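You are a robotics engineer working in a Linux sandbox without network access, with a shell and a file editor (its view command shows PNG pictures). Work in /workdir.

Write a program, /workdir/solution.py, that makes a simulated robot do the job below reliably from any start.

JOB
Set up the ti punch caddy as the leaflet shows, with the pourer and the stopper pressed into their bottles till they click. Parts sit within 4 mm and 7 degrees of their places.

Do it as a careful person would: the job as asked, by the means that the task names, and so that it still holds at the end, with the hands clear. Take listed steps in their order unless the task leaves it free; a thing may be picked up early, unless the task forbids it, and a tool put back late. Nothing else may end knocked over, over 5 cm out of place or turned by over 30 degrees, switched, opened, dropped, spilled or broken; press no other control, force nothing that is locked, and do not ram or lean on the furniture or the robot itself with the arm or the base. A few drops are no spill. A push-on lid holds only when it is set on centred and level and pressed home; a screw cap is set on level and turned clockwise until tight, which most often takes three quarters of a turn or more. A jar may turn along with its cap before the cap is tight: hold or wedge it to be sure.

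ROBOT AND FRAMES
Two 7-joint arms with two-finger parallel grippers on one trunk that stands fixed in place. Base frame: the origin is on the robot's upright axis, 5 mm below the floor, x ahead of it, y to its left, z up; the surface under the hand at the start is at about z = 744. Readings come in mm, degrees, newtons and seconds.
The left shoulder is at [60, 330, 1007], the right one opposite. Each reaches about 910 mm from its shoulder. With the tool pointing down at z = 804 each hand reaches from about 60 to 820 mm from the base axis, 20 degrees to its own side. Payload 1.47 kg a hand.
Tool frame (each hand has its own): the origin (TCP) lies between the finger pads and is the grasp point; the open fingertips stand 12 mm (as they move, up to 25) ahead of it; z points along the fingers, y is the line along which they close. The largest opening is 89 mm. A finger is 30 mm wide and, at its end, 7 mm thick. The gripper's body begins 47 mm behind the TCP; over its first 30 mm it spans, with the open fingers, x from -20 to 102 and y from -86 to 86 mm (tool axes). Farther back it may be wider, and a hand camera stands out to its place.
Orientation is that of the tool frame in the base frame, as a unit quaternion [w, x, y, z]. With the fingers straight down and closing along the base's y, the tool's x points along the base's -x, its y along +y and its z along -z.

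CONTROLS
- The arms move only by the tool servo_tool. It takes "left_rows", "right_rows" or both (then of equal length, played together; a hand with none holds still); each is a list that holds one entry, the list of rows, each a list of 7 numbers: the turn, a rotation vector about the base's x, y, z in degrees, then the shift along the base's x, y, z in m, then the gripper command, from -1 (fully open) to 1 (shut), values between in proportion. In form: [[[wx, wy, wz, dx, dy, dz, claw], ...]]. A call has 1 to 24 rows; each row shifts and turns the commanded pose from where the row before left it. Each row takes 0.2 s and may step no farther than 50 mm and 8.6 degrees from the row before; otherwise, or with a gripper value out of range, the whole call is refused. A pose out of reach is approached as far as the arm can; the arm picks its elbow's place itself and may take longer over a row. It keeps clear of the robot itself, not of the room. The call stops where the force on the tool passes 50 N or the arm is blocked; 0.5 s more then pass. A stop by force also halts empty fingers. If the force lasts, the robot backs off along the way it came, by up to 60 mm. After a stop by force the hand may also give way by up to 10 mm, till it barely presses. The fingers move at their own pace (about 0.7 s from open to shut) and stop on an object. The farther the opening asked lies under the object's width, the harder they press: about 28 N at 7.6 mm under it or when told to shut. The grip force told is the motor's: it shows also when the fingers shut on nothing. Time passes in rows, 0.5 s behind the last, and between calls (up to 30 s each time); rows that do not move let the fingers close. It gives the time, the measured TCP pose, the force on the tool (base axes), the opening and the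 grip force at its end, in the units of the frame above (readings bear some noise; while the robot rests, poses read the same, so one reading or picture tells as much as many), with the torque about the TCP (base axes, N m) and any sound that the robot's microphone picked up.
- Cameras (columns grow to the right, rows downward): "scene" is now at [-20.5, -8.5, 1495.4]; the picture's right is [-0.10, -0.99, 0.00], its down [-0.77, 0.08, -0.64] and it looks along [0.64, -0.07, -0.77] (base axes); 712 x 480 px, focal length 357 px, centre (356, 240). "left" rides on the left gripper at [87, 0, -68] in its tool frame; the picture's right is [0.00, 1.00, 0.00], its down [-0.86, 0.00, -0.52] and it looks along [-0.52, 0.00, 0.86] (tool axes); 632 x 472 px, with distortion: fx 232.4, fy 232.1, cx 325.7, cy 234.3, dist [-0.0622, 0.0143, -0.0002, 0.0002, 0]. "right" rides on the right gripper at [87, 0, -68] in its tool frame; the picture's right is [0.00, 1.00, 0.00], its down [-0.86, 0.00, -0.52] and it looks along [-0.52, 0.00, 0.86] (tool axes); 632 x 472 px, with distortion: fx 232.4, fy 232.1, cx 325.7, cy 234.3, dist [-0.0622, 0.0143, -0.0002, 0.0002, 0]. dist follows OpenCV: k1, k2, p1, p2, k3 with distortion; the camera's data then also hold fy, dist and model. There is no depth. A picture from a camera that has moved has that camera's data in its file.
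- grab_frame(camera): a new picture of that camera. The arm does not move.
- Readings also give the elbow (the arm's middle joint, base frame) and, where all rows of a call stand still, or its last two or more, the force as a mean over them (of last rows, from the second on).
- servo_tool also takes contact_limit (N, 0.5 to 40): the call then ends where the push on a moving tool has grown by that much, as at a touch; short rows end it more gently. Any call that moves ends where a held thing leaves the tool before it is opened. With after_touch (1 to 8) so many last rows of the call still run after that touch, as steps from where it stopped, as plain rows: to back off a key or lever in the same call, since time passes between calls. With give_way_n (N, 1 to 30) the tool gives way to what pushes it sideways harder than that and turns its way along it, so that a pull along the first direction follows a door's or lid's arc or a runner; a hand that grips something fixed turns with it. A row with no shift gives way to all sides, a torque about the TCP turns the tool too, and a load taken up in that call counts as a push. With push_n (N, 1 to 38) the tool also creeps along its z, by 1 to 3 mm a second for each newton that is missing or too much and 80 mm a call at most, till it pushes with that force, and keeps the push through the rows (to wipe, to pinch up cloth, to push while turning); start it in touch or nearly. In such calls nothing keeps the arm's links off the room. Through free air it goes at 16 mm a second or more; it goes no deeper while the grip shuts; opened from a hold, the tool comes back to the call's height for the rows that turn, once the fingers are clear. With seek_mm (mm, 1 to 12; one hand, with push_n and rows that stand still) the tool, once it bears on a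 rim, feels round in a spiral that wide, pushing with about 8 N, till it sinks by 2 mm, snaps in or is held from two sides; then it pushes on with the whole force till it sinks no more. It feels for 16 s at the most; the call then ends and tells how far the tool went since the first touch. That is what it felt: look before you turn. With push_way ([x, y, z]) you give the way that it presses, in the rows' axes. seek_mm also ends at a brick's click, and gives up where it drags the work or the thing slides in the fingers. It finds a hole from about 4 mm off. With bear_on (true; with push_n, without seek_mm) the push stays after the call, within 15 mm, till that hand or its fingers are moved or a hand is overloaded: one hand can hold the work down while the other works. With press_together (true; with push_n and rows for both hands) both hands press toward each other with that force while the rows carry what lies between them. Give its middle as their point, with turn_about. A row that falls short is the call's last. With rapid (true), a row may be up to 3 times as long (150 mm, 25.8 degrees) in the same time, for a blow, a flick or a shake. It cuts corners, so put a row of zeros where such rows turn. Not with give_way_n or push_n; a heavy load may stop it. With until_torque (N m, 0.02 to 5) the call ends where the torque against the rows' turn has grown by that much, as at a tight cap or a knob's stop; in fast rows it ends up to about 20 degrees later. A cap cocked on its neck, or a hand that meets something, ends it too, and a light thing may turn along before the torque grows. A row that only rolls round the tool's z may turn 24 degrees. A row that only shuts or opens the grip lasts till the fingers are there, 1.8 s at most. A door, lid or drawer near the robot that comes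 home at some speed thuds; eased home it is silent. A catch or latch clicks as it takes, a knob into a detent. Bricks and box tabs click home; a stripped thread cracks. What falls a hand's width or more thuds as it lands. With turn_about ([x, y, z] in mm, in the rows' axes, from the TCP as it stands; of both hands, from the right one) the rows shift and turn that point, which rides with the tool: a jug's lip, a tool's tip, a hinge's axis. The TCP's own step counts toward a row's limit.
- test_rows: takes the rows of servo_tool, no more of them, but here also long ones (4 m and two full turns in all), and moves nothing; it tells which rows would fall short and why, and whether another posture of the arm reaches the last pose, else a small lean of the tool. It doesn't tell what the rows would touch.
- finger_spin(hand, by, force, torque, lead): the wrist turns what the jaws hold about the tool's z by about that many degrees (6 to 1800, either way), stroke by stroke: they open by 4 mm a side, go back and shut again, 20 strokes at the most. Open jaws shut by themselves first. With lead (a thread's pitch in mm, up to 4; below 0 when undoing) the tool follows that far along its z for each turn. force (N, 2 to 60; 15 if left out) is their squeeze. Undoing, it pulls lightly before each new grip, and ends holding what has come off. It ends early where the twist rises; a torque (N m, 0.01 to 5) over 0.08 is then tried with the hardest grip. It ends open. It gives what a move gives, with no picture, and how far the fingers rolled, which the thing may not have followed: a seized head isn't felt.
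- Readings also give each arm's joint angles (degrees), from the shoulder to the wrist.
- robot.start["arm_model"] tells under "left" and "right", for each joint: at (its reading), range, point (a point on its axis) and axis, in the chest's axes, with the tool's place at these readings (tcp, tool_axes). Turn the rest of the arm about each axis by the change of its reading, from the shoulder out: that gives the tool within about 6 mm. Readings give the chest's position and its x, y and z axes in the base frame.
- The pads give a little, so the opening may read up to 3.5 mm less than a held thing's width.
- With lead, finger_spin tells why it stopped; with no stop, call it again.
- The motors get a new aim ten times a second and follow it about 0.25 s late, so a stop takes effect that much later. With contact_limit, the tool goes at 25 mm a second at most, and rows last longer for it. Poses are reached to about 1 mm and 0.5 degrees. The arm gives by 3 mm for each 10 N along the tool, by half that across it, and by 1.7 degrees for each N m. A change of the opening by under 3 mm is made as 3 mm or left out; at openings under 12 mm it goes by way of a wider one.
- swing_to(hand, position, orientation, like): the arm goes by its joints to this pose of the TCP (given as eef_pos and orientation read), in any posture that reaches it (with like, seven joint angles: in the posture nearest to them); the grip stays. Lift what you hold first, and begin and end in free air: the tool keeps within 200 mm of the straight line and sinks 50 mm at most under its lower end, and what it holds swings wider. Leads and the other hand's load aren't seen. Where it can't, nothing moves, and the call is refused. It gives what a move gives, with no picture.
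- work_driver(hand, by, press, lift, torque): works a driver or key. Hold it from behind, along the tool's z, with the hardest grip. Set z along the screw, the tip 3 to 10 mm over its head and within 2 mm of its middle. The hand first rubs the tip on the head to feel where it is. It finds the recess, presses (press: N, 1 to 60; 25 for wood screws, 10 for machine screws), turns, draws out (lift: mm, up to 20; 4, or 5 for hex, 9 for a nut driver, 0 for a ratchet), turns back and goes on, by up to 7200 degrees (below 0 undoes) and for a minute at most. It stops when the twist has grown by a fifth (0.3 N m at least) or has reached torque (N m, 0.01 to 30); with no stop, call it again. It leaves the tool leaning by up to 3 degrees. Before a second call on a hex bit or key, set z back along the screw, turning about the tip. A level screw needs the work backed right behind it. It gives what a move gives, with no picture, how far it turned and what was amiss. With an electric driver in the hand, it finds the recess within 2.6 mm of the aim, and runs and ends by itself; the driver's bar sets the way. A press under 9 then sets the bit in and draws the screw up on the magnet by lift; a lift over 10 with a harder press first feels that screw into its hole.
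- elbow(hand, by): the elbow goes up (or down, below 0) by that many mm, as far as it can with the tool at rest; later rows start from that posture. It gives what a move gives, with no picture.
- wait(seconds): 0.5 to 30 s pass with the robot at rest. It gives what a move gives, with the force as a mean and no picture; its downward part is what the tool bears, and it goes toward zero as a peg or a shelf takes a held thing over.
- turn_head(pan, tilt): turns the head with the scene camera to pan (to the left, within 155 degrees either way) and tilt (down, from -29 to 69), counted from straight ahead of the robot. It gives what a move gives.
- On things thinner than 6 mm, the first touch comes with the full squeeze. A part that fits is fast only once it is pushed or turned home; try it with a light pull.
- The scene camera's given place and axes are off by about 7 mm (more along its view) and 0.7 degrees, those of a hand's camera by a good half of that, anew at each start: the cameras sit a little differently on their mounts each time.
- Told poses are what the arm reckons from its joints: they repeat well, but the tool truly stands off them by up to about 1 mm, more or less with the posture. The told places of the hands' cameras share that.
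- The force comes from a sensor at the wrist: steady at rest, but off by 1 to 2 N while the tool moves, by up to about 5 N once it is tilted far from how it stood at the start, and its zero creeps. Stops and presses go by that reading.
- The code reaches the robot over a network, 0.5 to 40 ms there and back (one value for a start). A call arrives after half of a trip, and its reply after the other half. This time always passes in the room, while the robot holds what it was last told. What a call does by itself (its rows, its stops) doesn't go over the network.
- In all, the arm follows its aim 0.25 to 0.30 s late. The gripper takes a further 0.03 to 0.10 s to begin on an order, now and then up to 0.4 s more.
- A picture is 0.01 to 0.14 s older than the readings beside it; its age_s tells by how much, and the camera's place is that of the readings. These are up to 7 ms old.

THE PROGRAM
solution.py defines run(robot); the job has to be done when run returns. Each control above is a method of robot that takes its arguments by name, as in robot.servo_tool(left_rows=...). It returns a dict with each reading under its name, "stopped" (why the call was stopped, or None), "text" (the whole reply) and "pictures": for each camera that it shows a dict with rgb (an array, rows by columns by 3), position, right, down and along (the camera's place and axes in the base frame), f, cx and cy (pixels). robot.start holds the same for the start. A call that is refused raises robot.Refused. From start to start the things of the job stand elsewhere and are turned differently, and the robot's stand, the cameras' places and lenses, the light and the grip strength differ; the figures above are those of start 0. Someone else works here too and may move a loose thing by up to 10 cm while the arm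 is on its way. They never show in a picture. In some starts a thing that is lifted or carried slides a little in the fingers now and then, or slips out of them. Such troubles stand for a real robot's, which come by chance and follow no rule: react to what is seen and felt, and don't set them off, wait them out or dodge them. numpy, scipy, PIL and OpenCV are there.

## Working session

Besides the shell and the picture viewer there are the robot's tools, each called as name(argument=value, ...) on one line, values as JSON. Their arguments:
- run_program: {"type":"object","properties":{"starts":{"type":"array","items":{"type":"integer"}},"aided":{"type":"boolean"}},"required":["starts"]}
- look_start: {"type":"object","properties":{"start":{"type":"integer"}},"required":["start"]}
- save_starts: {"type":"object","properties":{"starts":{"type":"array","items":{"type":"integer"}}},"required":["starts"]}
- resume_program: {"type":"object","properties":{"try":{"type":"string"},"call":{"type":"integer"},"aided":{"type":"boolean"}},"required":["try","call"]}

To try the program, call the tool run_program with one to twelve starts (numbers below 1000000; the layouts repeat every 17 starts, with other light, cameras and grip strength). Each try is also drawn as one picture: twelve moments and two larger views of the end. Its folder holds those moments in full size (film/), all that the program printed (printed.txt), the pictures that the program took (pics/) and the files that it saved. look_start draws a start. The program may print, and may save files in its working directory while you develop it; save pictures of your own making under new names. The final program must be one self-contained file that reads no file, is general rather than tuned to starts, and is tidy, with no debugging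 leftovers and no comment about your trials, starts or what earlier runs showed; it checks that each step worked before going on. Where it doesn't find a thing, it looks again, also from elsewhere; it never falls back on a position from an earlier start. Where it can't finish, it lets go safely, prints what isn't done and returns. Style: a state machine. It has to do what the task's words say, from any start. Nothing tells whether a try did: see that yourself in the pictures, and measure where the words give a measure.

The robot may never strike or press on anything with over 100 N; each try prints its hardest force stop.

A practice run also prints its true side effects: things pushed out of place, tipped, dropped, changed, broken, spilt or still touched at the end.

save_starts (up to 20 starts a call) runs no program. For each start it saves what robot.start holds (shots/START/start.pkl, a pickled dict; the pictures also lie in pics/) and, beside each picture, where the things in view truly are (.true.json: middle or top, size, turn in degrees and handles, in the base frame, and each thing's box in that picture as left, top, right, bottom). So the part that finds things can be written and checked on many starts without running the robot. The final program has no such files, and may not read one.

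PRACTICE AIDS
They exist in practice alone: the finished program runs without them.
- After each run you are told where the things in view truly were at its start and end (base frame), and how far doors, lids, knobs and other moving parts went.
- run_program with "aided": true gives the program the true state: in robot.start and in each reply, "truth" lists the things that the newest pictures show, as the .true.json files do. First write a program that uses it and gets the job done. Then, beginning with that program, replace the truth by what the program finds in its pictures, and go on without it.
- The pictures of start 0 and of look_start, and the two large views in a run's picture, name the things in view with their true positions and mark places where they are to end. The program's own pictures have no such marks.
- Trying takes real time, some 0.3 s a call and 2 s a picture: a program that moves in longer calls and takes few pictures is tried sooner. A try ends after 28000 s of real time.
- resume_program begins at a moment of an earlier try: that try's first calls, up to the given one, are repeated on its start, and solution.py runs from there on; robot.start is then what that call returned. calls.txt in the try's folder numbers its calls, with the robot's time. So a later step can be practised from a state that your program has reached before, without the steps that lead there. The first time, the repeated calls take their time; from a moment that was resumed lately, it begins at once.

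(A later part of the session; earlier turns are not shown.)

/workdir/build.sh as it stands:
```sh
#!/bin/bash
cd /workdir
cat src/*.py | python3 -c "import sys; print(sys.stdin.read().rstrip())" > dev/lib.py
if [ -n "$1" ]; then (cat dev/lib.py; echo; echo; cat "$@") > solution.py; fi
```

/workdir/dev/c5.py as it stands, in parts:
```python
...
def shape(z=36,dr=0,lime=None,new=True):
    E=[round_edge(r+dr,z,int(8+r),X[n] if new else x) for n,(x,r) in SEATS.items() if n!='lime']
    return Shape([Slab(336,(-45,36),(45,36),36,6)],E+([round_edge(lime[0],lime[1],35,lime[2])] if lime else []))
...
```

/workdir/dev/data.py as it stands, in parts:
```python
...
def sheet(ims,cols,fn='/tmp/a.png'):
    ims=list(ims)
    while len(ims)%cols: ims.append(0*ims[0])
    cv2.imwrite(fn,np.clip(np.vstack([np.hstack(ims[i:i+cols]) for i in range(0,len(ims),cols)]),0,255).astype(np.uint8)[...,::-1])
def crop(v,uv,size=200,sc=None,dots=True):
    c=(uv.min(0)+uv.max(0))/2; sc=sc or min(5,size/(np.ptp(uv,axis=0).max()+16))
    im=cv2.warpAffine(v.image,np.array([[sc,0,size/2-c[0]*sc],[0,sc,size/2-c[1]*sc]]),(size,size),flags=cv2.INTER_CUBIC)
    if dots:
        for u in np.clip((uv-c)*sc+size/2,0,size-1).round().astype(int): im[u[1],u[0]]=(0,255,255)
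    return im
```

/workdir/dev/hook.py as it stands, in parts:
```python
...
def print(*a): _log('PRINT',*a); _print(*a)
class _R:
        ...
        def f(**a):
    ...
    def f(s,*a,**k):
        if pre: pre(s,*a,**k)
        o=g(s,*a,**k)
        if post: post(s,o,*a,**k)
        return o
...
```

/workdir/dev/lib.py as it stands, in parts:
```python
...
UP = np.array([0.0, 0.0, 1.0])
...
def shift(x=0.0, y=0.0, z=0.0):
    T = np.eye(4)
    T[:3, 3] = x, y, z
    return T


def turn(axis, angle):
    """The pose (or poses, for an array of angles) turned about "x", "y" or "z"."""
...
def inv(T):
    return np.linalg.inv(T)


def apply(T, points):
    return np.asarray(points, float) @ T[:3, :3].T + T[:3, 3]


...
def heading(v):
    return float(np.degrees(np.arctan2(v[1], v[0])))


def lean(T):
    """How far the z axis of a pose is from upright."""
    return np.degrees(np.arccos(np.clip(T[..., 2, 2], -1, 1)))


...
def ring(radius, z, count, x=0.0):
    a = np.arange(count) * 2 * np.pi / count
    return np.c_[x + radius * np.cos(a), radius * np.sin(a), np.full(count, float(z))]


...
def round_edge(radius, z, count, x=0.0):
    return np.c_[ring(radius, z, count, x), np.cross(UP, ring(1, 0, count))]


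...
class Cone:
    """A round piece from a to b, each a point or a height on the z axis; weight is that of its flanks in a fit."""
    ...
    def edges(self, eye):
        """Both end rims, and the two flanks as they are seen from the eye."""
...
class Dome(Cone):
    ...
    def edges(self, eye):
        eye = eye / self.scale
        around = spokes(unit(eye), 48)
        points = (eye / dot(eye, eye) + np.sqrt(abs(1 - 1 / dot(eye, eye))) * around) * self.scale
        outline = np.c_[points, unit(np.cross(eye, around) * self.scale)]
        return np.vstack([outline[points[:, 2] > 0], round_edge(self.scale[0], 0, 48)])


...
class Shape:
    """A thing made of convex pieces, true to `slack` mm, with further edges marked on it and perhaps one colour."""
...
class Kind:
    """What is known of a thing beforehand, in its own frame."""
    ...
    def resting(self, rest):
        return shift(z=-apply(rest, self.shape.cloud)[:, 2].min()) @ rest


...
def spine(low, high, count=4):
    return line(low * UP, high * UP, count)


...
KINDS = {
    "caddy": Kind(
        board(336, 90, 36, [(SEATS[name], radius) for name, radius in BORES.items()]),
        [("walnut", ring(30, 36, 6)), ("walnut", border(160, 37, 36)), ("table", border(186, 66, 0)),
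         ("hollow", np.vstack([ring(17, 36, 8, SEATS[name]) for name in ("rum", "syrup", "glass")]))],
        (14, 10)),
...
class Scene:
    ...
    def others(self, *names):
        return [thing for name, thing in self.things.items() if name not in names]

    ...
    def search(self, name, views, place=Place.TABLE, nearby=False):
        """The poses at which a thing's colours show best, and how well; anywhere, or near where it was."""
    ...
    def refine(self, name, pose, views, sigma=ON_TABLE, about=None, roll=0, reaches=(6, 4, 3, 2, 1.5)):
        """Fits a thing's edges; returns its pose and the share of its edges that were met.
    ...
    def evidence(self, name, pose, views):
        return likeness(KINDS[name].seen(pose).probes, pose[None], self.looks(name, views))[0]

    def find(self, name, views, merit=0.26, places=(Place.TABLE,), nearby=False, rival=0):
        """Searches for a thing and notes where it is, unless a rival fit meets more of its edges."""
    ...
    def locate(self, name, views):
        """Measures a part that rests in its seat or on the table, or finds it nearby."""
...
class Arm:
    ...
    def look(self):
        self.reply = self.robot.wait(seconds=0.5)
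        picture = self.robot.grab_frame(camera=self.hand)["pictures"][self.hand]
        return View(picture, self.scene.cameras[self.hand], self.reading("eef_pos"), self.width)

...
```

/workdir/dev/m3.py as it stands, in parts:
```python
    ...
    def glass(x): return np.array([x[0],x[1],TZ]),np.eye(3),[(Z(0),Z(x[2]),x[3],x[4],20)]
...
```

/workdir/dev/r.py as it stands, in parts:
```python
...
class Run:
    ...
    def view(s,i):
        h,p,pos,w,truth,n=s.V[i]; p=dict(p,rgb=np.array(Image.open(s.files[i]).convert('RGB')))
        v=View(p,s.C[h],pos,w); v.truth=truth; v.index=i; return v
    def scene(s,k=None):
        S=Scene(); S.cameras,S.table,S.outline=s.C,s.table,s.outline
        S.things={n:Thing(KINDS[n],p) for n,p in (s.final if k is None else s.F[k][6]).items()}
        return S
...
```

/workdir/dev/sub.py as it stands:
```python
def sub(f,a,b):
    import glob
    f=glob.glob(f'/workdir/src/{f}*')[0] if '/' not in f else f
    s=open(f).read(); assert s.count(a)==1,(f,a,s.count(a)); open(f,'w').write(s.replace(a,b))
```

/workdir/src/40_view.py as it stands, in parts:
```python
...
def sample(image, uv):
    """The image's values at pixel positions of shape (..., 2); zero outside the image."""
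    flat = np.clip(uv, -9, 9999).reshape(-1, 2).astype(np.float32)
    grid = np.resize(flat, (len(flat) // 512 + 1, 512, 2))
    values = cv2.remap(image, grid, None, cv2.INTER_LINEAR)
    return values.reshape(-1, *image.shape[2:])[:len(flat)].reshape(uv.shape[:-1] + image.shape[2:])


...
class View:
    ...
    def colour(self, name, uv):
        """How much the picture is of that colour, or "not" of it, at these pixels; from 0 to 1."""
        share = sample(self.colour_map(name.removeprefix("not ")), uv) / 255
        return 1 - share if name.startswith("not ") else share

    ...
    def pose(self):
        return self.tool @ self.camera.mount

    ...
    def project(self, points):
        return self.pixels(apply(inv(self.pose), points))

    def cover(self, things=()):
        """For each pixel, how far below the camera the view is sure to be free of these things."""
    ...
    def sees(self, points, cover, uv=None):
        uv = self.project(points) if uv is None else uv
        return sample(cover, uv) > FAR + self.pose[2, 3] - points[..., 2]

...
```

run_program(starts=[510,514,517,518,519,520,521,522], aided=false)

```text
start 510: the program ran to its end; ended at 625 s after 449 calls; force stops 0; side effects: none; picture: runs/045_start510/film.png
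truly, at the start (base frame, mm): punch caddy middle [635.0, 257.0, 763.0], turned -82.0 degrees; small rum bottle middle [726.0, 35.0, 829.0], turned 84.0 degrees; small syrup bottle middle [743.0, -349.0, 807.0], turned 85.0 degrees; serving lime middle [459.0, -286.0, 756.0], turned 174.0 degrees; small punch glass middle [426.0, 87.0, 779.0], turned -135.0 degrees; forked swizzle stick middle [633.0, -396.0, 753.0], turned 77.0 degrees; rum pourer middle [632.0, -189.0, 756.0], turned 176.0 degrees; syrup stopper middle [787.0, -282.0, 756.0], turned -145.0 degrees
truly, at the end (base frame, mm): punch caddy middle [635.0, 257.0, 763.0], turned -82.0 degrees; small rum bottle middle [617.0, 377.0, 843.0], turned -83.0 degrees; small syrup bottle middle [629.0, 304.0, 825.0], turned -82.0 degrees; serving lime middle [639.0, 236.0, 789.0], turned 63.0 degrees; small punch glass middle [647.0, 168.0, 803.0], turned -119.0 degrees; forked swizzle stick middle [655.0, 116.0, 849.0], turned 62.0 degrees; rum pourer middle [617.0, 378.0, 950.0], turned -82.0 degrees; syrup stopper middle [629.0, 304.0, 887.0], turned -118.0 degrees
The caddy is set up.
time 625 calls 449 pics 75 cpu 105

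start 514: the program ran to its end; ended at 543 s after 404 calls; force stops 0; side effects: none; picture: runs/045_start514/film.png
truly, at the start (base frame, mm): punch caddy middle [737.0, 133.0, 761.0], turned -81.0 degrees; small rum bottle middle [479.0, 209.0, 827.0], turned 113.0 degrees; small syrup bottle middle [846.0, -127.0, 804.0], turned -90.0 degrees; serving lime middle [571.0, -98.0, 754.0], turned -67.0 degrees; small punch glass middle [547.0, 367.0, 777.0], turned -75.0 degrees; forked swizzle stick middle [445.0, 57.0, 750.0], turned -93.0 degrees; rum pourer middle [632.0, 239.0, 754.0], turned -158.0 degrees; syrup stopper middle [747.0, -162.0, 754.0], turned -127.0 degrees; drying block middle [548.0, 62.0, 757.0], turned -87.0 degrees
truly, at the end (base frame, mm): punch caddy middle [737.0, 133.0, 761.0], turned -81.0 degrees; small rum bottle middle [718.0, 253.0, 841.0], turned -82.0 degrees; small syrup bottle middle [730.0, 180.0, 822.0], turned -82.0 degrees; serving lime middle [741.0, 112.0, 787.0], turned -91.0 degrees; small punch glass middle [750.0, 44.0, 801.0], turned -90.0 degrees; forked swizzle stick middle [762.0, -9.0, 846.0], turned -9.0 degrees; rum pourer middle [718.0, 254.0, 947.0], turned -80.0 degrees; syrup stopper middle [730.0, 180.0, 884.0], turned -96.0 degrees
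The caddy is set up.
time 543 calls 404 pics 71 cpu 87

start 517: the program ran to its end; ended at 1561 s after 1018 calls; force stops 0; side effects: none; picture: runs/045_start517/film.png
truly, at the start (base frame, mm): punch caddy middle [724.0, 56.0, 762.0], turned -85.0 degrees; small rum bottle middle [735.0, 280.0, 828.0], turned -27.0 degrees; small syrup bottle middle [620.0, -136.0, 806.0], turned -23.0 degrees; serving lime middle [742.0, -210.0, 756.0], turned 7.0 degrees; small punch glass middle [552.0, 323.0, 779.0], turned 144.0 degrees; forked swizzle stick middle [458.0, -77.0, 752.0], turned 125.0 degrees; rum pourer middle [603.0, -89.0, 756.0], turned 91.0 degrees; syrup stopper middle [581.0, 241.0, 755.0], turned 178.0 degrees; drying block middle [604.0, 31.0, 758.0], turned -95.0 degrees
truly, at the end (base frame, mm): punch caddy middle [724.0, 56.0, 762.0], turned -85.0 degrees; small rum bottle middle [713.0, 178.0, 842.0], turned -84.0 degrees; small syrup bottle middle [719.0, 104.0, 824.0], turned -84.0 degrees; serving lime middle [725.0, 36.0, 789.0], turned 71.0 degrees; small punch glass middle [732.0, -34.0, 803.0], turned 110.0 degrees; forked swizzle stick middle [738.0, -90.0, 848.0], turned -13.0 degrees; rum pourer middle [712.0, 179.0, 949.0], turned -86.0 degrees; syrup stopper middle [719.0, 104.0, 886.0], turned 175.0 degrees
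lift: the rum has left the grip
reach: the pourer is no longer there
reach: the pourer is no longer there
reach: the pourer is no longer there
reach: the pourer is no longer there
reach: the pourer is no longer there
reach: the pourer is no longer there
reach: the pourer is no longer there
reach: the pourer is no longer there
reach: the pourer is no longer there
reach: the pourer is no longer there
reach: the pourer is no longer there
reach: the pourer is no longer there
reach: the pourer is no longer there
reach: the pourer is no longer there
The caddy is set up.
time 1561 calls 1018 pics 243 cpu 442

start 518: the program ran to its end; ended at 2774 s after 1593 calls; force stops 0; side effects: none; picture: runs/045_start518/film.png
truly, at the start (base frame, mm): punch caddy middle [740.0, 158.0, 756.0], turned 99.0 degrees; small rum bottle middle [754.0, 383.0, 822.0], turned -139.0 degrees; small syrup bottle middle [506.0, -53.0, 800.0], turned -169.0 degrees; serving lime middle [494.0, -225.0, 750.0], turned -70.0 degrees; small punch glass middle [546.0, 346.0, 773.0], turned 78.0 degrees; forked swizzle stick middle [607.0, -100.0, 746.0], turned 68.0 degrees; rum pourer middle [702.0, -162.0, 750.0], turned 93.0 degrees; syrup stopper middle [656.0, -108.0, 749.0], turned 160.0 degrees; drying block middle [535.0, 116.0, 752.0], turned -87.0 degrees
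truly, at the end (base frame, mm): punch caddy middle [740.0, 158.0, 756.0], turned 99.0 degrees; small rum bottle middle [759.0, 37.0, 836.0], turned 100.0 degrees; small syrup bottle middle [747.0, 111.0, 818.0], turned 100.0 degrees; serving lime middle [737.0, 179.0, 783.0], turned -46.0 degrees; small punch glass middle [601.0, 375.0, 762.0], turned 29.0 degrees; forked swizzle stick middle [607.0, -100.0, 746.0], turned 68.0 degrees; rum pourer middle [759.0, 36.0, 943.0], turned 98.0 degrees; syrup stopper middle [747.0, 111.0, 880.0], turned -151.0 degrees
carry: the left arm did not arrive (stopped (left hand): the held thing left the tool; the commanded pose is now the measured one)
inspect: the lime does not show in its seat
lift: the lime has left the grip
insert: the lime has left the grip
carry: the left arm did not arrive (stopped (left hand): the held thing left the tool; the commanded pose is now the measured one)
reach: the glass is no longer there
reach: the glass is no longer there
reach: the glass is no longer there
reach: the glass is no longer there
reach: the glass is no longer there
reach: the glass is no longer there
reach: the glass is no longer there
reach: the glass is no longer there
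reach: the glass is no longer there
reach: the glass is no longer there
reach: the glass is no longer there
Not done: the pourer is not checked in its seat; the glass is not in its seat; the stick is not in its seat.
time 2774 calls 1593 pics 444 cpu 2165

start 519: the program ran to its end; ended at 641 s after 457 calls; force stops 0; side effects: none; picture: runs/045_start519/film.png
truly, at the start (base frame, mm): punch caddy middle [591.0, 126.0, 767.0], turned 83.0 degrees; small rum bottle middle [817.0, -198.0, 833.0], turned 24.0 degrees; small syrup bottle middle [745.0, 211.0, 810.0], turned 116.0 degrees; serving lime middle [612.0, 384.0, 760.0], turned 30.0 degrees; small punch glass middle [618.0, -132.0, 783.0], turned 1.0 degrees; forked swizzle stick middle [855.0, 27.0, 757.0], turned -80.0 degrees; rum pourer middle [674.0, -201.0, 760.0], turned -75.0 degrees; syrup stopper middle [737.0, -182.0, 760.0], turned -102.0 degrees; leaflet middle [362.0, 9.0, 881.0], turned 92.0 degrees
truly, at the end (base frame, mm): punch caddy middle [591.0, 126.0, 767.0], turned 83.0 degrees; small rum bottle middle [575.0, 5.0, 847.0], turned 82.0 degrees; small syrup bottle middle [585.0, 78.0, 828.0], turned 80.0 degrees; serving lime middle [593.0, 147.0, 793.0], turned 71.0 degrees; small punch glass middle [602.0, 216.0, 807.0], turned 26.0 degrees; forked swizzle stick middle [855.0, 27.0, 757.0], turned -80.0 degrees; rum pourer middle [575.0, 4.0, 954.0], turned 86.0 degrees; syrup stopper middle [585.0, 78.0, 891.0], turned 56.0 degrees
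plan: no way found to set the stick
plan: no way found to set the stick
Not done: the stick is not in its seat.
time 641 calls 457 pics 85 cpu 111

start 520: the program ran to its end; ended at 676 s after 471 calls; force stops 0; side effects: none; picture: runs/045_start520/film.png
truly, at the start (base frame, mm): punch caddy middle [666.0, -6.0, 756.0], turned -83.0 degrees; small rum bottle middle [449.0, -64.0, 822.0], turned 39.0 degrees; small syrup bottle middle [735.0, -217.0, 800.0], turned 96.0 degrees; serving lime middle [631.0, -260.0, 750.0], turned -116.0 degrees; small punch glass middle [521.0, 283.0, 773.0], turned -117.0 degrees; forked swizzle stick middle [558.0, 124.0, 745.0], turned -147.0 degrees; rum pourer middle [540.0, -120.0, 749.0], turned -171.0 degrees; syrup stopper middle [773.0, -40.0, 749.0], turned -96.0 degrees; drying block middle [562.0, -20.0, 752.0], turned -83.0 degrees
truly, at the end (base frame, mm): punch caddy middle [666.0, -6.0, 756.0], turned -83.0 degrees; small rum bottle middle [651.0, 115.0, 836.0], turned -83.0 degrees; small syrup bottle middle [660.0, 42.0, 818.0], turned -81.0 degrees; serving lime middle [669.0, -27.0, 783.0], turned -54.0 degrees; small punch glass middle [678.0, -94.0, 797.0], turned -147.0 degrees; forked swizzle stick middle [686.0, -151.0, 842.0], turned -84.0 degrees; rum pourer middle [651.0, 116.0, 943.0], turned -81.0 degrees; syrup stopper middle [660.0, 42.0, 880.0], turned -165.0 degrees
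The caddy is set up.
time 676 calls 471 pics 81 cpu 133

start 521: the program ran to its end; ended at 657 s after 455 calls; force stops 0; side effects: none; picture: runs/045_start521/film.png
truly, at the start (base frame, mm): punch caddy middle [717.0, 96.0, 764.0], turned 87.0 degrees; small rum bottle middle [483.0, 169.0, 830.0], turned -164.0 degrees; small syrup bottle middle [753.0, -214.0, 808.0], turned -58.0 degrees; serving lime middle [396.0, -238.0, 757.0], turned -105.0 degrees; small punch glass middle [605.0, 34.0, 780.0], turned -120.0 degrees; forked swizzle stick middle [625.0, -215.0, 754.0], turned 93.0 degrees; rum pourer middle [495.0, 253.0, 758.0], turned -92.0 degrees; syrup stopper middle [676.0, -189.0, 757.0], turned 168.0 degrees; drying block middle [527.0, -4.0, 760.0], turned -89.0 degrees
truly, at the end (base frame, mm): punch caddy middle [717.0, 96.0, 764.0], turned 87.0 degrees; small rum bottle middle [711.0, -25.0, 844.0], turned 88.0 degrees; small syrup bottle middle [715.0, 48.0, 826.0], turned 90.0 degrees; serving lime middle [717.0, 117.0, 790.0], turned -24.0 degrees; small punch glass middle [721.0, 187.0, 804.0], turned -69.0 degrees; forked swizzle stick middle [724.0, 242.0, 850.0], turned 13.0 degrees; rum pourer middle [711.0, -26.0, 951.0], turned 90.0 degrees; syrup stopper middle [715.0, 48.0, 888.0], turned 144.0 degrees
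The caddy is set up.
time 656 calls 455 pics 72 cpu 92

start 522: the program ran to its end; ended at 538 s after 388 calls; force stops 0; side effects: none; picture: runs/045_start522/film.png
truly, at the start (base frame, mm): punch caddy middle [654.0, 172.0, 763.0], turned -81.0 degrees; small rum bottle middle [684.0, 397.0, 829.0], turned 19.0 degrees; small syrup bottle middle [812.0, 42.0, 807.0], turned 33.0 degrees; serving lime middle [742.0, -94.0, 756.0], turned -59.0 degrees; small punch glass middle [361.0, 397.0, 779.0], turned -12.0 degrees; forked swizzle stick middle [468.0, 273.0, 753.0], turned 27.0 degrees; rum pourer middle [499.0, -17.0, 756.0], turned 88.0 degrees; syrup stopper middle [777.0, 266.0, 756.0], turned 68.0 degrees; drying block middle [523.0, 96.0, 759.0], turned -67.0 degrees
truly, at the end (base frame, mm): punch caddy middle [654.0, 172.0, 763.0], turned -81.0 degrees; small rum bottle middle [635.0, 292.0, 843.0], turned -82.0 degrees; small syrup bottle middle [646.0, 219.0, 825.0], turned -79.0 degrees; serving lime middle [658.0, 151.0, 789.0], turned 17.0 degrees; small punch glass middle [669.0, 84.0, 803.0], turned -105.0 degrees; forked swizzle stick middle [679.0, 30.0, 849.0], turned -10.0 degrees; rum pourer middle [635.0, 293.0, 950.0], turned -80.0 degrees; syrup stopper middle [646.0, 219.0, 887.0], turned 171.0 degrees
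The caddy is set up.
time 538 calls 388 pics 66 cpu 76
```

```bash
cd /workdir && ./L 517 . 99999 | grep -E '  ?plan |PRINT' | head -24; ./T 517 "no longer there" 10 0; ./L 518 . 99999 | grep -E '  ?plan |PRINT' | head -24;  ./T 518 "glass is no longer there" 8 0
```

```text
[34 45s] plan rum left cost 0.1 w 24.6 15/0 > -42/0 [736.4 279.8 744.1] [714.9 177.8 758. ]
[43 90s] PRINT lift: the rum has left the grip
[75 125s] plan rum left cost 0.8 w 52 86/10 > -85/-60 [724.4 329.7 767. ] [714.8 177.6 758. ]
[109 198s] plan rum left cost 0.1 w 24.6 6/0 > -56/0 [713.8 177.3 757.5] [712.6 176.4 758.4]
[132 228s] plan pourer right cost 11.2 w 13.8 2/58 > 0/58 [583.3 -89.1 756.8] [ 575. -280. 756.8]
[163 277s] plan pourer right cost 4.7 w 25.6 177/-30 > 82/60 [ 575.3 -279.9 756.8] [712.2 178. 927.8]
[174 289s] PRINT reach: the pourer is no longer there
[206 322s] plan pourer right cost 4.7 w 25.6 180/-30 > 82/60 [ 576.6 -279.8 756.8] [714.1 179.2 927.3]
[211 348s] PRINT reach: the pourer is no longer there
[242 380s] plan pourer right cost 4.7 w 25.6 180/-30 > 82/60 [ 576.5 -279.8 756.8] [714.1 179.3 927.4]
[247 405s] PRINT reach: the pourer is no longer there
[278 439s] plan pourer right cost 4.7 w 25.6 180/-30 > 82/60 [ 576.5 -279.7 756.8] [714.1 179.3 927.3]
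[283 464s] PRINT reach: the pourer is no longer there
[314 498s] plan pourer right cost 4.7 w 25.6 180/-30 > 82/60 [ 576.5 -279.5 756.8] [714.2 179.3 927.3]
[319 523s] PRINT reach: the pourer is no longer there
[350 555s] plan pourer right cost 4.7 w 25.6 180/-30 > 82/60 [ 576.5 -279.6 756.8] [714.1 179.2 927.4]
[355 580s] PRINT reach: the pourer is no longer there
[386 614s] plan pourer right cost 4.7 w 25.6 180/-30 > 82/60 [ 576.5 -279.6 756.8] [714.1 179.3 927.4]
[391 638s] PRINT reach: the pourer is no longer there
[422 672s] plan pourer right cost 4.7 w 25.6 180/-30 > 82/60 [ 576.5 -279.8 756.8] [714.1 179.2 927.4]
[427 696s] PRINT reach: the pourer is no longer there
[458 731s] plan pourer right cost 4.7 w 25.6 180/-30 > 82/60 [ 576.5 -279.8 756.8] [714.1 179.4 927.3]
[463 755s] PRINT reach: the pourer is no longer there
[494 790s] plan pourer right cost 4.7 w 25.6 180/-30 > 82/60 [ 576.5 -279.7 756.8] [714.1 179.2 927.3]
[174 289s] fit 129 pourer [34] d [-0. -0. 0. 0. 0. -0.5] met 0.54 ev 0.30 
[174 289s] fit 130 pourer [34] d [-0.2 -0. 0. -0. 0. 1.3] met 0.46 ev 0.31 
[174 289s] fit 131 pourer [34] d [ 0.3 -0.2 0. 0. 0. 1. ] met 0.52 ev 0.30 
[174 289s] fit 132 pourer [34] d [ 0.2 -0.2 0.1 -0. 0. 1.8] met 0.44 ev 0.14 
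[174 289s] fit 133 pourer [34] d [ 0.2 0.1 0.1 -0. 0. -1.2] met 0.44 ev 0.14 
[174 289s] fit 134 pourer [34] d [ 0.6 -0.1 0.1 -0. 0. 0.1] met 0.51 ev 0.16 
[174 289s] fit 135 pourer [34] d [-0.1 -0. 0. 0. -0. -0.5] met 0.53 ev 0.30 
[174 289s] fit 136 pourer [34] d [ 2.1 -1.5 -0. -0. -0. -1.9] met 0.31 ev 0.48 
[174 289s] fit 137 pourer [34] d [-3.4 -0.7 0. 0. 0. 0.6] met 0.57 ev 0.58 
[174 289s] find pourer False {'nearby': True 'rival': np.float64(0.6903726708074535)}
[174 289s] PRINT reach: the pourer is no longer there
[34 44s] plan rum left cost 0.5 w 24.6 90/15 > -32/15 [754.7 384.6 735.8] [760.5 39.1 749.6]
[61 106s] plan pourer right cost 3.8 w 25.6 4/0 > -34/90 [ 681.2 -161.8 748.4] [759.2 39.1 919.9]
[98 160s] plan pourer left cost 0.2 w 25.6 -15/30 > -29/30 [759.1 37.9 922. ] [759.6 37.1 920. ]
[143 219s] plan syrup left cost 0.5 w 22.2 45/15 > -47/15 [506.3 -51.9 735.8] [746.7 113.7 753.8]
[171 257s] plan stopper right cost 0.4 w 23.6 159/-15 > 24/75 [ 657. -107.5 747.6] [747.4 112.2 878.9]
[218 316s] plan lime left cost 0.5 w 51 -45/30 > -48/30 [ 494.9 -224.1 735.8] [736.1 180.5 768.8]
[232 336s] PRINT carry: the left arm did not arrive (stopped (left hand): the held thing left the tool)
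[274 391s] plan pourer left cost 0.2 w 25.6 -30/30 > -22/30 [759.4 37.7 920.8] [761.2 35.9 919.9]
[299 424s] plan pourer left cost 0.3 w 25.6 -30/30 > -40/30 [760.5 38.3 919.1] [761.2 35.9 919.9]
[340 478s] PRINT inspect: the lime does not show in its seat
[397 561s] plan lime left cost 0.4 w 51 -15/30 > -45/30 [718.4 195.8 772.3] [737.5 180.2 768.7]
[408 581s] PRINT lift: the lime has left the grip
[449 636s] plan lime left cost 0.4 w 51 -135/-15 > -114/-15 [716.6 195.7 771.8] [737.5 180.2 768.6]
[467 662s] PRINT insert: the lime has left the grip
[520 730s] plan glass left cost 0.0 w 56 -0/0 > -4/0 [546.3 346.9 735.8] [725.9 248.4 760.1]
[532 747s] PRINT carry: the left arm did not arrive (stopped (left hand): the held thing left the tool)
[629 935s] plan glass left cost 0.2 w 56 116/-9 > -21/75 [559.6 466.2 756.6] [726.5 247.9 759.6]
[635 946s] PRINT reach: the glass is no longer there
[731 1135s] plan glass left cost 0.3 w 56 111/-9 > -21/75 [564.1 469. 756.6] [726.4 247.9 759.7]
[737 1148s] PRINT reach: the glass is no longer there
[833 1338s] plan glass left cost 0.2 w 56 116/-9 > -21/75 [559.1 465.8 756.6] [726.4 247.9 759.6]
[839 1351s] PRINT reach: the glass is no longer there
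[935 1540s] plan glass left cost 0.3 w 56 111/-9 > -21/75 [564. 468.9 756.6] [726.4 247.9 759.7]
[941 1552s] PRINT reach: the glass is no longer there
[631 942s] swing r 0.0 p [419.7 -380.2 1110.4] f [-0.4 0.2 0.9] w 88.8 g 0 
[632 943s] servo l [0. 0. 0.] p [419.8 380.4 1109.3] f [-0.1 -0.5 0.3] w 72.0 g 0 
[633 945s] swing l 0.0 p [587.5 409.3 823.1] f [-0.3 -0.7 -0.2] w 72.0 g 0 
[635 946s] fit 602 glass [147] d [ 0.9 1.1 -0. 0. 0. -1.4] met 0.36 ev 0.42 
[635 946s] fit 603 glass [147] d [-1.6 -1.4 -0.1 0. 0. 1.2] met 0.35 ev 0.40 
[635 946s] fit 604 glass [147] d [ 0.2 1.4 -0. 0. 0. -0.8] met 0.36 ev 0.41 
[635 946s] fit 605 glass [147] d [ 0.9 1.1 -0. 0. 0. -1.4] met 0.36 ev 0.42 
[635 946s] find glass False {'nearby': True 'rival': np.float64(0.5125)}
[635 946s] PRINT reach: the glass is no longer there
```

```bash
cd /workdir/dev && python3 r.py 517:129,137,134,128 && cp /tmp/a.png /tmp/b.png && python3 r.py 517:v34 518:v147
```

```text
(no output)
```

View /tmp/a.png

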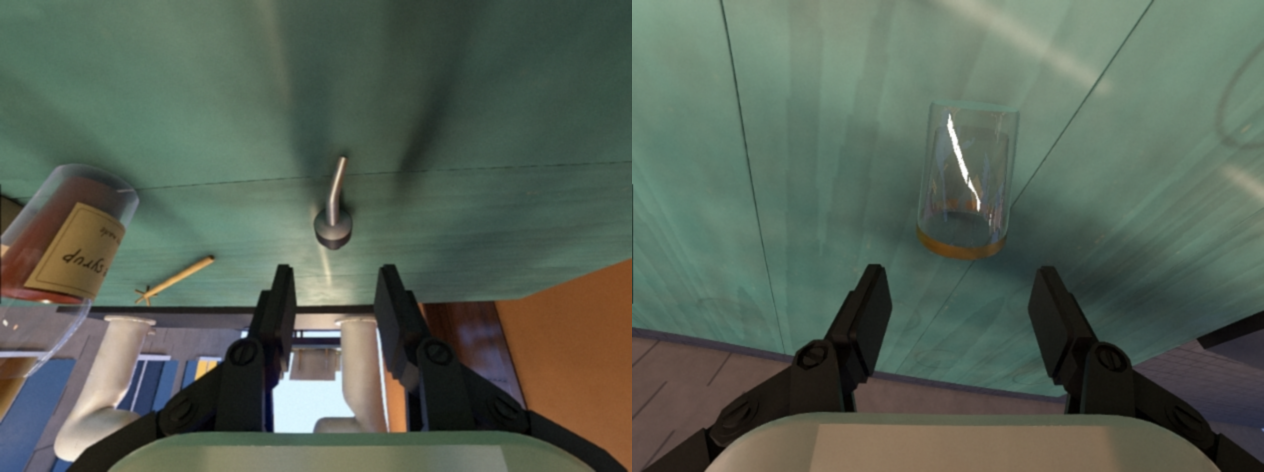

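View /tmp/b.png

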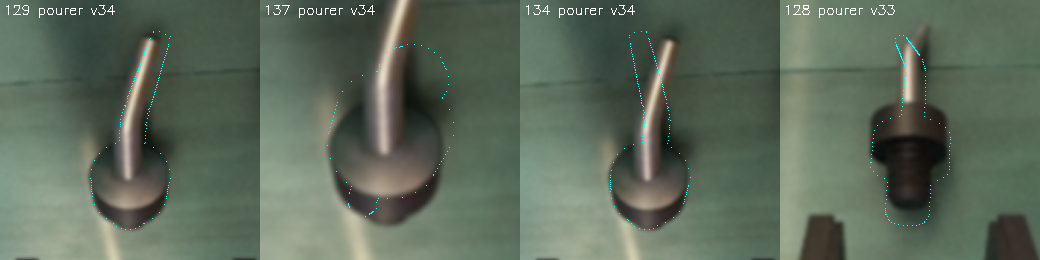

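```bash
cd /workdir && ./L 518 . 99999 | grep -E 'fit [0-9]+ glass|find glass' | sed -n '5,60p' | cut -c1-130; ./L 518 . 99999 | grep -E '  ?plan glass' | tail -8; ./N 518 'PRINT carry: the left' 8 3 2 | tail -13
```

```text
[265 369s] find glass True {}
[371 511s] fit 279 glass [73 74 75] d [ 0.8 -1.2 2.4 0.7 -0.2 0. ] met 0.25 ev 0.13 
[371 511s] fit 280 glass [73 74 75] d [-0.1 0.2 -0. -0. 0. -0. ] met 0.91 ev 0.76 
[371 511s] find glass True {}
[440 612s] fit 396 glass [89 90 91] d [ 1.2 -1.3 2.5 0.6 0.2 -0. ] met 0.24 ev 0.17 
[440 612s] fit 397 glass [89 90 91] d [-0.1 0.2 -0. -0. 0. -0. ] met 0.89 ev 0.77 
[440 612s] find glass True {}
[499 694s] fit 449 glass [105 106 107] d [2.7 0.3 0.5 0.9 0.6 0. ] met 0.24 ev 0.17 
[499 694s] fit 450 glass [105 106 107] d [-0.1 0.1 -0. -0. -0. -0. ] met 0.90 ev 0.76 
[499 694s] find glass True {}
[525 738s] fit 484 glass [114] d [-0.4 -0. -0. -0. 0. -0. ] met 0.96 ev 0.91 
[525 738s] fit 485 glass [114] d [-0.4 -0. -0. -0. 0. -0. ] met 0.96 ev 0.91 
[531 745s] fit 486 glass [115] d [ 0.1 -0.1 -0.2 -0. 0. 0. ] met 1.00 ev 0.66 
[564 780s] fit 502 glass [123 124 125] d [2.4 1. 0.1 1. 0.8 0. ] met 0.26 ev 0.14 
[564 780s] fit 503 glass [123 124 125] d [-3.5 -1.2 -0. 0. -0. -0. ] met 0.36 ev 0.47 
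[564 780s] fit 504 glass [123 124 125] d [ 1.1 1. -0. -0. -0. -0. ] met 0.29 ev 0.50 
[564 780s] fit 505 glass [123 124 125] d [ 5.1 -1.5 -0. 0. 0. 0. ] met 0.07 ev 0.37 
[564 780s] fit 506 glass [123 124 125] d [ 8.6 -2. -0. 0. 0. 0. ] met 0.09 ev 0.37 
[564 780s] fit 507 glass [123 124 125] d [ 3.6 2.4 0. 0. 0. -3.2] met 0.59 ev 0.68 
[564 780s] fit 508 glass [123 124 125] d [ 4.8 -2.8 -0. -0. 0. 1. ] met 0.55 ev 0.57 
[564 780s] fit 509 glass [123 124 125] d [ 1.1 -1.6 -0. -0. 0. 3.9] met 0.36 ev 0.56 
[564 780s] fit 510 glass [123 124 125] d [ 5.6 1.2 -0. -0. 0. 0.5] met 0.29 ev 0.35 
[564 780s] fit 511 glass [123 124 125] d [ 4.7 -0.5 -0. -0. 0. -0.8] met 0.52 ev 0.55 
[564 780s] fit 512 glass [123 124 125] d [ 0.9 5.3 -0. -0. 0. -8.3] met 0.52 ev 0.58 
[564 780s] fit 513 glass [123 124 125] d [ 0.2 -4.5 -0. -0. 0. -0.6] met 0.50 ev 0.58 
[564 780s] fit 514 glass [123 124 125] d [ 4.8 -3.5 0. -0. 0. -5.9] met 0.29 ev 0.48 
[564 780s] find glass False {}
[594 836s] fit 530 glass [133 134 135] d [ 1. -1.9 3.2 -0.2 0.2 0. ] met 0.25 ev 0.14 
[594 836s] fit 531 glass [133 134 135] d [-1.1 0.3 -0. 0. 0. 1.9] met 0.56 ev 0.68 
[594 836s] fit 532 glass [133 134 135] d [ 2.5 3.1 0. 0. -0. 1.6] met 0.68 ev 0.44 
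[594 836s] fit 533 glass [133 134 135] d [-0. -0.4 0. 0. -0. 0.6] met 0.49 ev 0.54 
[594 836s] fit 534 glass [133 134 135] d [-1.4 -0.8 -0. 0. -0. -0.7] met 0.36 ev 0.54 
[594 836s] fit 535 glass [133 134 135] d [-1.2 0.8 0. 0. -0. 0. ] met 0.30 ev 0.40 
[594 836s] fit 536 glass [133 134 135] d [ 1. 6.7 -0. -0. 0. -4.7] met 0.46 ev 0.59 
[594 836s] fit 537 glass [133 134 135] d [ 2.4 6.6 -0. 0. -0. -4.4] met 0.46 ev 0.61 
[594 836s] fit 538 glass [133 134 135] d [ 1.2 7.7 -0. -0. 0. -6.3] met 0.40 ev 0.59 
[594 836s] fit 539 glass [133 134 135] d [ 1.1 -9.1 -0. -0. 0. 7.1] met 0.42 ev 0.58 
[594 836s] find glass False {}
[620 896s] fit 554 glass [141 142 143] d [ 0.9 -0.7 1.4 -0.9 1.4 -0. ] met 0.25 ev 0.13 
[620 896s] fit 555 glass [141 142 143] d [ 4.2 -0.1 -0. 0. 0. 0. ] met 0.23 ev 0.34 
[620 896s] fit 556 glass [141 142 143] d [ 1. 1.5 -0. 0. 0. 0. ] met 0.24 ev 0.34 
[620 896s] fit 557 glass [141 142 143] d [-8. -0. -0. 0. 0. 0.] met 0.15 ev 0.32 
[620 896s] fit 558 glass [141 142 143] d [-3.7 1.8 0. -0. -0. -0. ] met 0.28 ev 0.33 
[620 896s] fit 559 glass [141 142 143] d [-1.7 -0.4 -0. 0. 0. 2. ] met 0.54 ev 0.67 
[620 896s] fit 560 glass [141 142 143] d [-1.6 -0.3 -0. 0. -0. 1.7] met 0.33 ev 0.55 
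[620 896s] fit 561 glass [141 142 143] d [ 3. -3. -0. -0. 0. 3.9] met 0.42 ev 0.54 
[620 896s] fit 562 glass [141 142 143] d [ 2.5 0.8 -0. -0. 0. 0.1] met 0.53 ev 0.45 
[620 896s] fit 563 glass [141 142 143] d [-1.5 5.9 0. -0. -0. -0. ] met 0.24 ev 0.37 
[620 896s] fit 564 glass [141 142 143] d [ 0.8 -2.7 -0. -0. -0. -0. ] met 0.27 ev 0.39 
[620 896s] fit 565 glass [141 142 143] d [2. 0.6 0. 0. 0. 0. ] met 0.24 ev 0.37 
[620 896s] fit 566 glass [141 142 143] d [-0.8 3.8 -0. -0. 0. -0. ] met 0.22 ev 0.38 
[620 896s] fit 567 glass [141 142 143] d [ 1.5 8.8 -0. -0. 0. -4.9] met 0.44 ev 0.60 
[620 896s] fit 568 glass [141 142 143] d [ 2.1 -4.3 -0. 0. -0. 3.7] met 0.47 ev 0.62 
[620 896s] fit 569 glass [141 142 143] d [ 1.5 4.9 -0. -0. 0. -4.3] met 0.38 ev 0.58 
[620 896s] fit 570 glass [141 142 143] d [ 1.2 -6.1 -0. -0. 0. 5.2] met 0.40 ev 0.58 
[620 896s] find glass True {}
[935 1540s] plan glass left cost 0.3 w 56 111/-9 > -21/75 [564. 468.9 756.6] [726.4 247.9 759.7]
[1042 1744s] plan glass left cost 0.3 w 56 111/-9 > -21/75 [564.1 469. 756.6] [726.4 247.9 759.6]
[1128 1894s] plan glass left cost 0.3 w 56 111/-9 > -21/75 [564.7 468.5 756.6] [726.4 248. 759.6]
[1204 2027s] plan glass left cost 0.3 w 56 111/-9 > -21/75 [565.2 468.6 756.6] [726.4 248. 759.6]
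[1306 2226s] plan glass left cost 0.3 w 56 112/-9 > -21/75 [563.7 468.7 756.6] [726.4 247.9 759.6]
[1382 2365s] plan glass left cost 0.3 w 56 111/-9 > -21/75 [564.4 468.5 756.6] [726.5 247.8 759.6]
[1484 2562s] plan glass left cost 0.2 w 56 114/-9 > -21/75 [561.7 467.5 756.6] [726.5 247.9 759.6]
[1586 2759s] plan glass left cost 0.3 w 56 111/-9 > -21/75 [564.6 469. 756.6] [726.4 248. 759.7]
--
[525 738s] GRASP glass
[526 739s] servo l [ -0.2 0.3 -19.8] p [546.5 347.8 844.2] f [-0.1 -0.3 0.0] w 72.0 g 0 
[527 741s] servo l [ -0. -0. -35.] c4 p [546.0 347.7 809.3] f [-0.2 -0.5 -0.1] w 72.0 g 0 
[528 743s] servo l [0. 0. 0.] p [545.7 347.5 809.3] f [-0.6 -0.5 -0.2] w 54.4 g 27 
[528 743s] LIFT glass
[529 744s] servo l [-0.2 0.7 27.2] p [546.0 347.5 836.9] f [-0.1 -0.4 -1.5] w 54.4 g 28 
[531 745s] CARRY glass
[532 747s] swing l 8.0 p [644.0 294.9 898.1] f [-1.0 -2.5 0.3] w 0.0 g 13 stopped (left hand): the held thing left the tool
[532 747s] PRINT carry: the left arm did not arrive (stopped (left hand): the held thing left the tool)
[532 747s] RECOVER glass
[533 748s] servo l [ 0. 0. 50.] p [643.6 299.7 946.4] f [-0.4 -0.5 -0.2] w 0.0 g 20 
[533 748s] SURVEY glass
```

```bash
cd /workdir/dev && sed -n 1,60p data.py | grep -n "def " ; sed -n '/^def crop/,/^def sheet/p' data.py; cat > gl1.py <<'E'
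from r import *
R=Run('518'); S=R.scene(507); K=KINDS['glass']
P=shift(589.2,405.8,S.table)@turn('z',111)@K.resting(K.rests[1]); print(apply(P,35*UP))
out=[]
for i in list(range(116,126))+[147]:
    v=R.view(i); uv=v.project(apply(P,np.array([[0,0,0],[0,0,70.]])))
    if v.sees(apply(P,K.shape.cloud),v.cover(S.others('glass'))).mean()>.7: out.append(crop(v,uv,240,sc=3.5 if i!=147 else 1.3))
sheet(out,4)
E
python3 gl1.py
```

```text
6:def load(s):
10:def sheet(ims,cols,fn='/tmp/a.png'):
14:def crop(v,uv,size=200,sc=None,dots=True):
def crop(v,uv,size=200,sc=None,dots=True):
    c=(uv.min(0)+uv.max(0))/2; sc=sc or min(5,size/(np.ptp(uv,axis=0).max()+16))
    im=cv2.warpAffine(v.image,np.array([[sc,0,size/2-c[0]*sc],[0,sc,size/2-c[1]*sc]]),(size,size),flags=cv2.INTER_CUBIC)
    if dots:
        for u in np.clip((uv-c)*sc+size/2,0,size-1).round().astype(int): im[u[1],u[0]]=(0,255,255)
    return im
[600.97 375.14 760.04]
```

View /tmp/a.png

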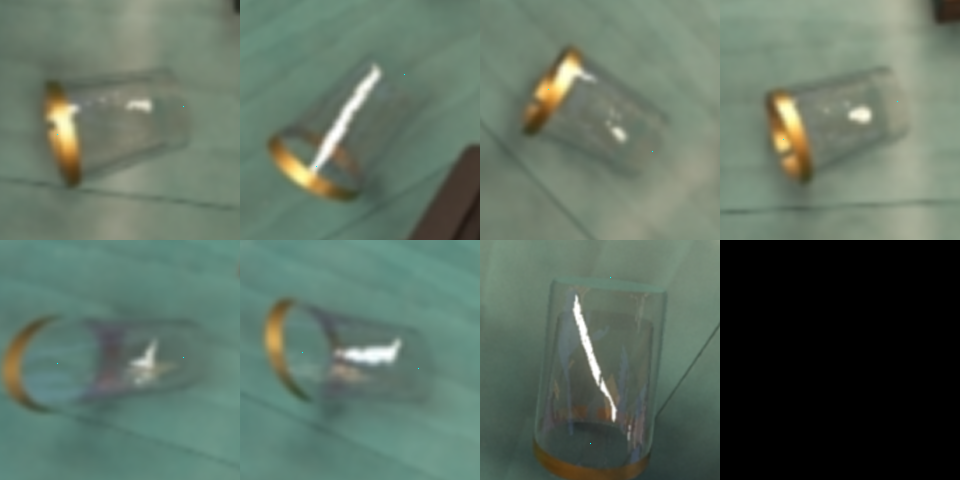

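```bash
cd /workdir/dev && cat > gl2.py <<'E'
from r import *
np.set_printoptions(precision=2,suppress=True,linewidth=200)
R=Run('518'); S=R.scene(507); K=KINDS['glass']
P=shift(589.2,405.8,S.table)@turn('z',111)@K.resting(K.rests[1])
for i in list(range(116,144))+[147]:
    v=R.view(i)
    if v.sees(apply(P,K.shape.cloud),v.cover(S.others('glass'))).mean()>.7:
        T=np.dstack(v.tones); f=lambda p:sample(T,v.project(apply(P,p)))
        print(i,'red',f(spine(-20,130,11))[:,0],'body',f(spine(15,50,4)).mean(0),'band',np.median(f(ring(27.7,66.5,16)[6:11]),0),v.colour('warm',v.project(apply(P,ring(27.7,66.5,16)[4:13]))).round(1))
E
python3 gl2.py
```

```text
116 red [0.07 0.1  0.09 0.2  0.15 0.16 0.37 0.1  0.06 0.04 0.01] body [ 0.14 -0.01 -0.03] band [ 0.4  -0.45 -0.01] [0.1 0.1 0.7 1.  0.9 0.  1.  0.2 0. ]
118 red [ 0.04  0.03  0.07  0.09  0.13  0.31  0.21  0.13 -0.02 -0.02 -0.01] body [ 0.13  0.04 -0.13] band [ 0.47 -0.47 -0.03] [0.  0.4 1.  0.5 1.  1.  0.3 0.  0. ]
119 red [0.18 0.13 0.14 0.2  0.14 0.16 0.48 0.07 0.05 0.03 0.02] body [ 0.15  0.01 -0.02] band [ 0.32 -0.24  0.24] [0.  0.6 1.  1.  0.  0.6 0.4 0.1 0.5]
120 red [0.13 0.19 0.15 0.22 0.16 0.26 0.41 0.09 0.07 0.05 0.04] body [0.17 0.01 0.09] band [ 0.31 -0.25  0.12] [0.  0.7 1.  1.  0.1 0.5 0.5 0.1 0.3]
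122 red [-0.    0.04  0.08  0.2   0.25 -0.02 -0.05 -0.02  0.21 -0.03 -0.04] body [ 0.15  0.04 -0.19] band [ 0.47 -0.39 -0.39] [0.  0.  0.5 0.9 1.  1.  0.3 0.  0. ]
123 red [-0.   -0.    0.03  0.16  0.22  0.07 -0.04  0.45 -0.04 -0.01 -0.02] body [0.18 0.08 0.08] band [ 0.43 -0.41 -0.19] [0.  0.  0.9 1.  1.  0.9 0.  0.  0. ]
128 red [ 0.02  0.03  0.08  0.26  0.24  0.03 -0.02  0.43 -0.04 -0.04 -0.01] body [0.23 0.06 0.13] band [ 0.5  -0.45 -0.26] [0.  0.  0.8 1.  1.  1.  0.3 0.  0. ]
131 red [0.05 0.09 0.09 0.21 0.18 0.5  0.13 0.16 0.1  0.15 0.12] body [ 0.18 -0.04  0.12] band [ 0.47 -0.51 -0.21] [0.  0.  0.6 1.  1.  1.  0.8 0.  0. ]
134 red [0.08 0.08 0.12 0.1  0.11 0.24 0.28 0.03 0.01 0.01 0.02] body [ 0.11  0.02 -0.11] band [ 0.32 -0.36 -0.15] [0.  0.9 1.  0.  0.6 1.  0.2 0.  0.1]
135 red [0.14 0.2  0.16 0.23 0.16 0.28 0.43 0.09 0.08 0.06 0.04] body [0.18 0.01 0.1 ] band [ 0.34 -0.29  0.12] [0.  0.6 1.  1.  0.1 0.6 0.6 0.1 0.4]
136 red [0.08 0.09 0.12 0.13 0.12 0.19 0.24 0.08 0.04 0.03 0.03] body [ 0.13  0.   -0.34] band [ 0.46 -0.4  -0.3 ] [0.1 0.1 0.9 1.  0.4 0.5 1.  0.1 0. ]
137 red [ 0.06  0.05  0.09  0.11  0.2   0.28  0.2   0.08 -0.02 -0.02 -0.01] body [ 0.15  0.05 -0.12] band [ 0.45 -0.46 -0.2 ] [0.  0.5 1.  1.  1.  1.  0.6 0.  0. ]
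138 red [0.06 0.13 0.15 0.18 0.2  0.61 0.19 0.24 0.12 0.09 0.04] body [ 0.22 -0.03  0.13] band [ 0.47 -0.57 -0.04] [0.  0.3 1.  1.  1.  1.  0.3 0.  0. ]
139 red [0.14 0.2  0.16 0.23 0.16 0.26 0.46 0.08 0.08 0.05 0.05] body [0.18 0.01 0.09] band [ 0.35 -0.28  0.09] [0.1 0.8 1.  1.  0.4 0.8 0.5 0.1 0.3]
147 red [ 0.09  0.07  0.09  0.08  0.22  0.19  0.07  0.34 -0.07 -0.06 -0.07] body [ 0.15  0.03 -0.02] band [ 0.43 -0.54 -0.64] [0. 0. 1. 1. 1. 1. 1. 0. 0.]
```

```bash
cd /workdir && PYTHONPATH=dev python3 - <<'E'
from sub import sub
sub('35','''    "glass": Kind(
        Shape([Cone(0, 70, 21, 28)]),
        [("rim", ring(27.5, 67, 12)), ("rim", ring(27.5, 67, 30)),
         ("not rim", np.vstack([ring(17, 67, 8), ring(38, 67, 12)])), ("table", ring(14, 50, 6))],
        (4, 20), (np.eye(4), turn("y", 84.3) @ shift(z=-68)),
        Shape([], [round_edge(28, 70, 48), round_edge(27.25, 62.8, 32)])),
''','''    "glass": glass(),
''')
sub('35','''def page(across, heights):''','''def glass():
    """Its gilt band shows as a dull ring while it stands, and as a bright arch when it lies."""
    body, arch = Shape([Cone(0, 70, 21, 28)]), ring(27.7, 66.5, 24)[9:16]
    band = [round_edge(28, 70, 48), round_edge(27.25, 62.8, 32)]
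    fallen = Kind(
        body,
        [("gilt", arch[2:5]), ("gilt", arch), ("haze", spine(20, 45)), ("not haze", spine(100, 130))],
        (4, 15), look=Shape(body.pieces, [edge[edge[:, 0] < -7] for edge in band], slack=1))
    return Kind(
        body,
        [("rim", ring(27.5, 67, 12)), ("rim", ring(27.5, 67, 30)),
         ("not rim", np.vstack([ring(17, 67, 8), ring(38, 67, 12)])), ("table", ring(14, 50, 6))],
        (4, 360), (np.eye(4), turn("y", 84.3) @ shift(z=-68)), Shape([], band), fallen=fallen)


def page(across, heights):''')
sub('40','''    "black":''','''    "gilt": ((0.2, 1.0), (-2.0, -0.15), (-1.0, 1.2)),
    "haze": ((0.11, 0.6), (-0.14, 0.3), (-0.7, 1.2)),
    "black":''')
E
./build.sh dev/hook.py; cd dev; cat > gl3.py <<'E'
from r import *
np.set_printoptions(precision=1,suppress=True,linewidth=200)
R=Run('518'); S=R.scene(507); K=KINDS['glass']; V=[R.view(i) for i in range(116,126)]
t=time.time()
for g,sc in S.search('glass',V):
    P,met=S.refine('glass',g,V); print(f'{sc:.2f} {met:.2f} ev {S.evidence("glass",P,V):.2f}',apply(P,35*UP),round(heading(P[:,2])),round(lean(P)))
print(S.find('glass',V,0.47,Place),time.time()-t)
v=R.view(147); print(S.locate('glass',[v])); P=S.things['glass'].pose; print(S.refine('glass',P,[v])[1],S.evidence('glass',P,[v]),apply(P,35*UP),heading(P[:,2]))
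out=[]
for v in [V[0],V[2],V[6],v]:
    e=K.fallen.look.edges(apply(inv(P),v.pose[:3,3])); out.append(crop(v,v.project(apply(P,e[:,:3])),260))
sheet(out,4)
E
python3 gl3.py
```

```text
0.51 0.43 ev 0.46 [858.8 199.5 770.8] 140 0
0.51 0.30 ev 0.49 [812.4 207.4 770.8] 176 0
0.49 0.06 ev 0.41 [934.9 -21.5 770.8] 32 0
0.48 0.30 ev 0.40 [806.8 174.5 770.8] 10 0
0.89 0.87 ev 0.88 [601.  376.5 760. ] 112 84
True 6.335311412811279
True
0.9090909090909091 0.9237114306041957 [600.  376.8 760. ] 112.53479361657044
```

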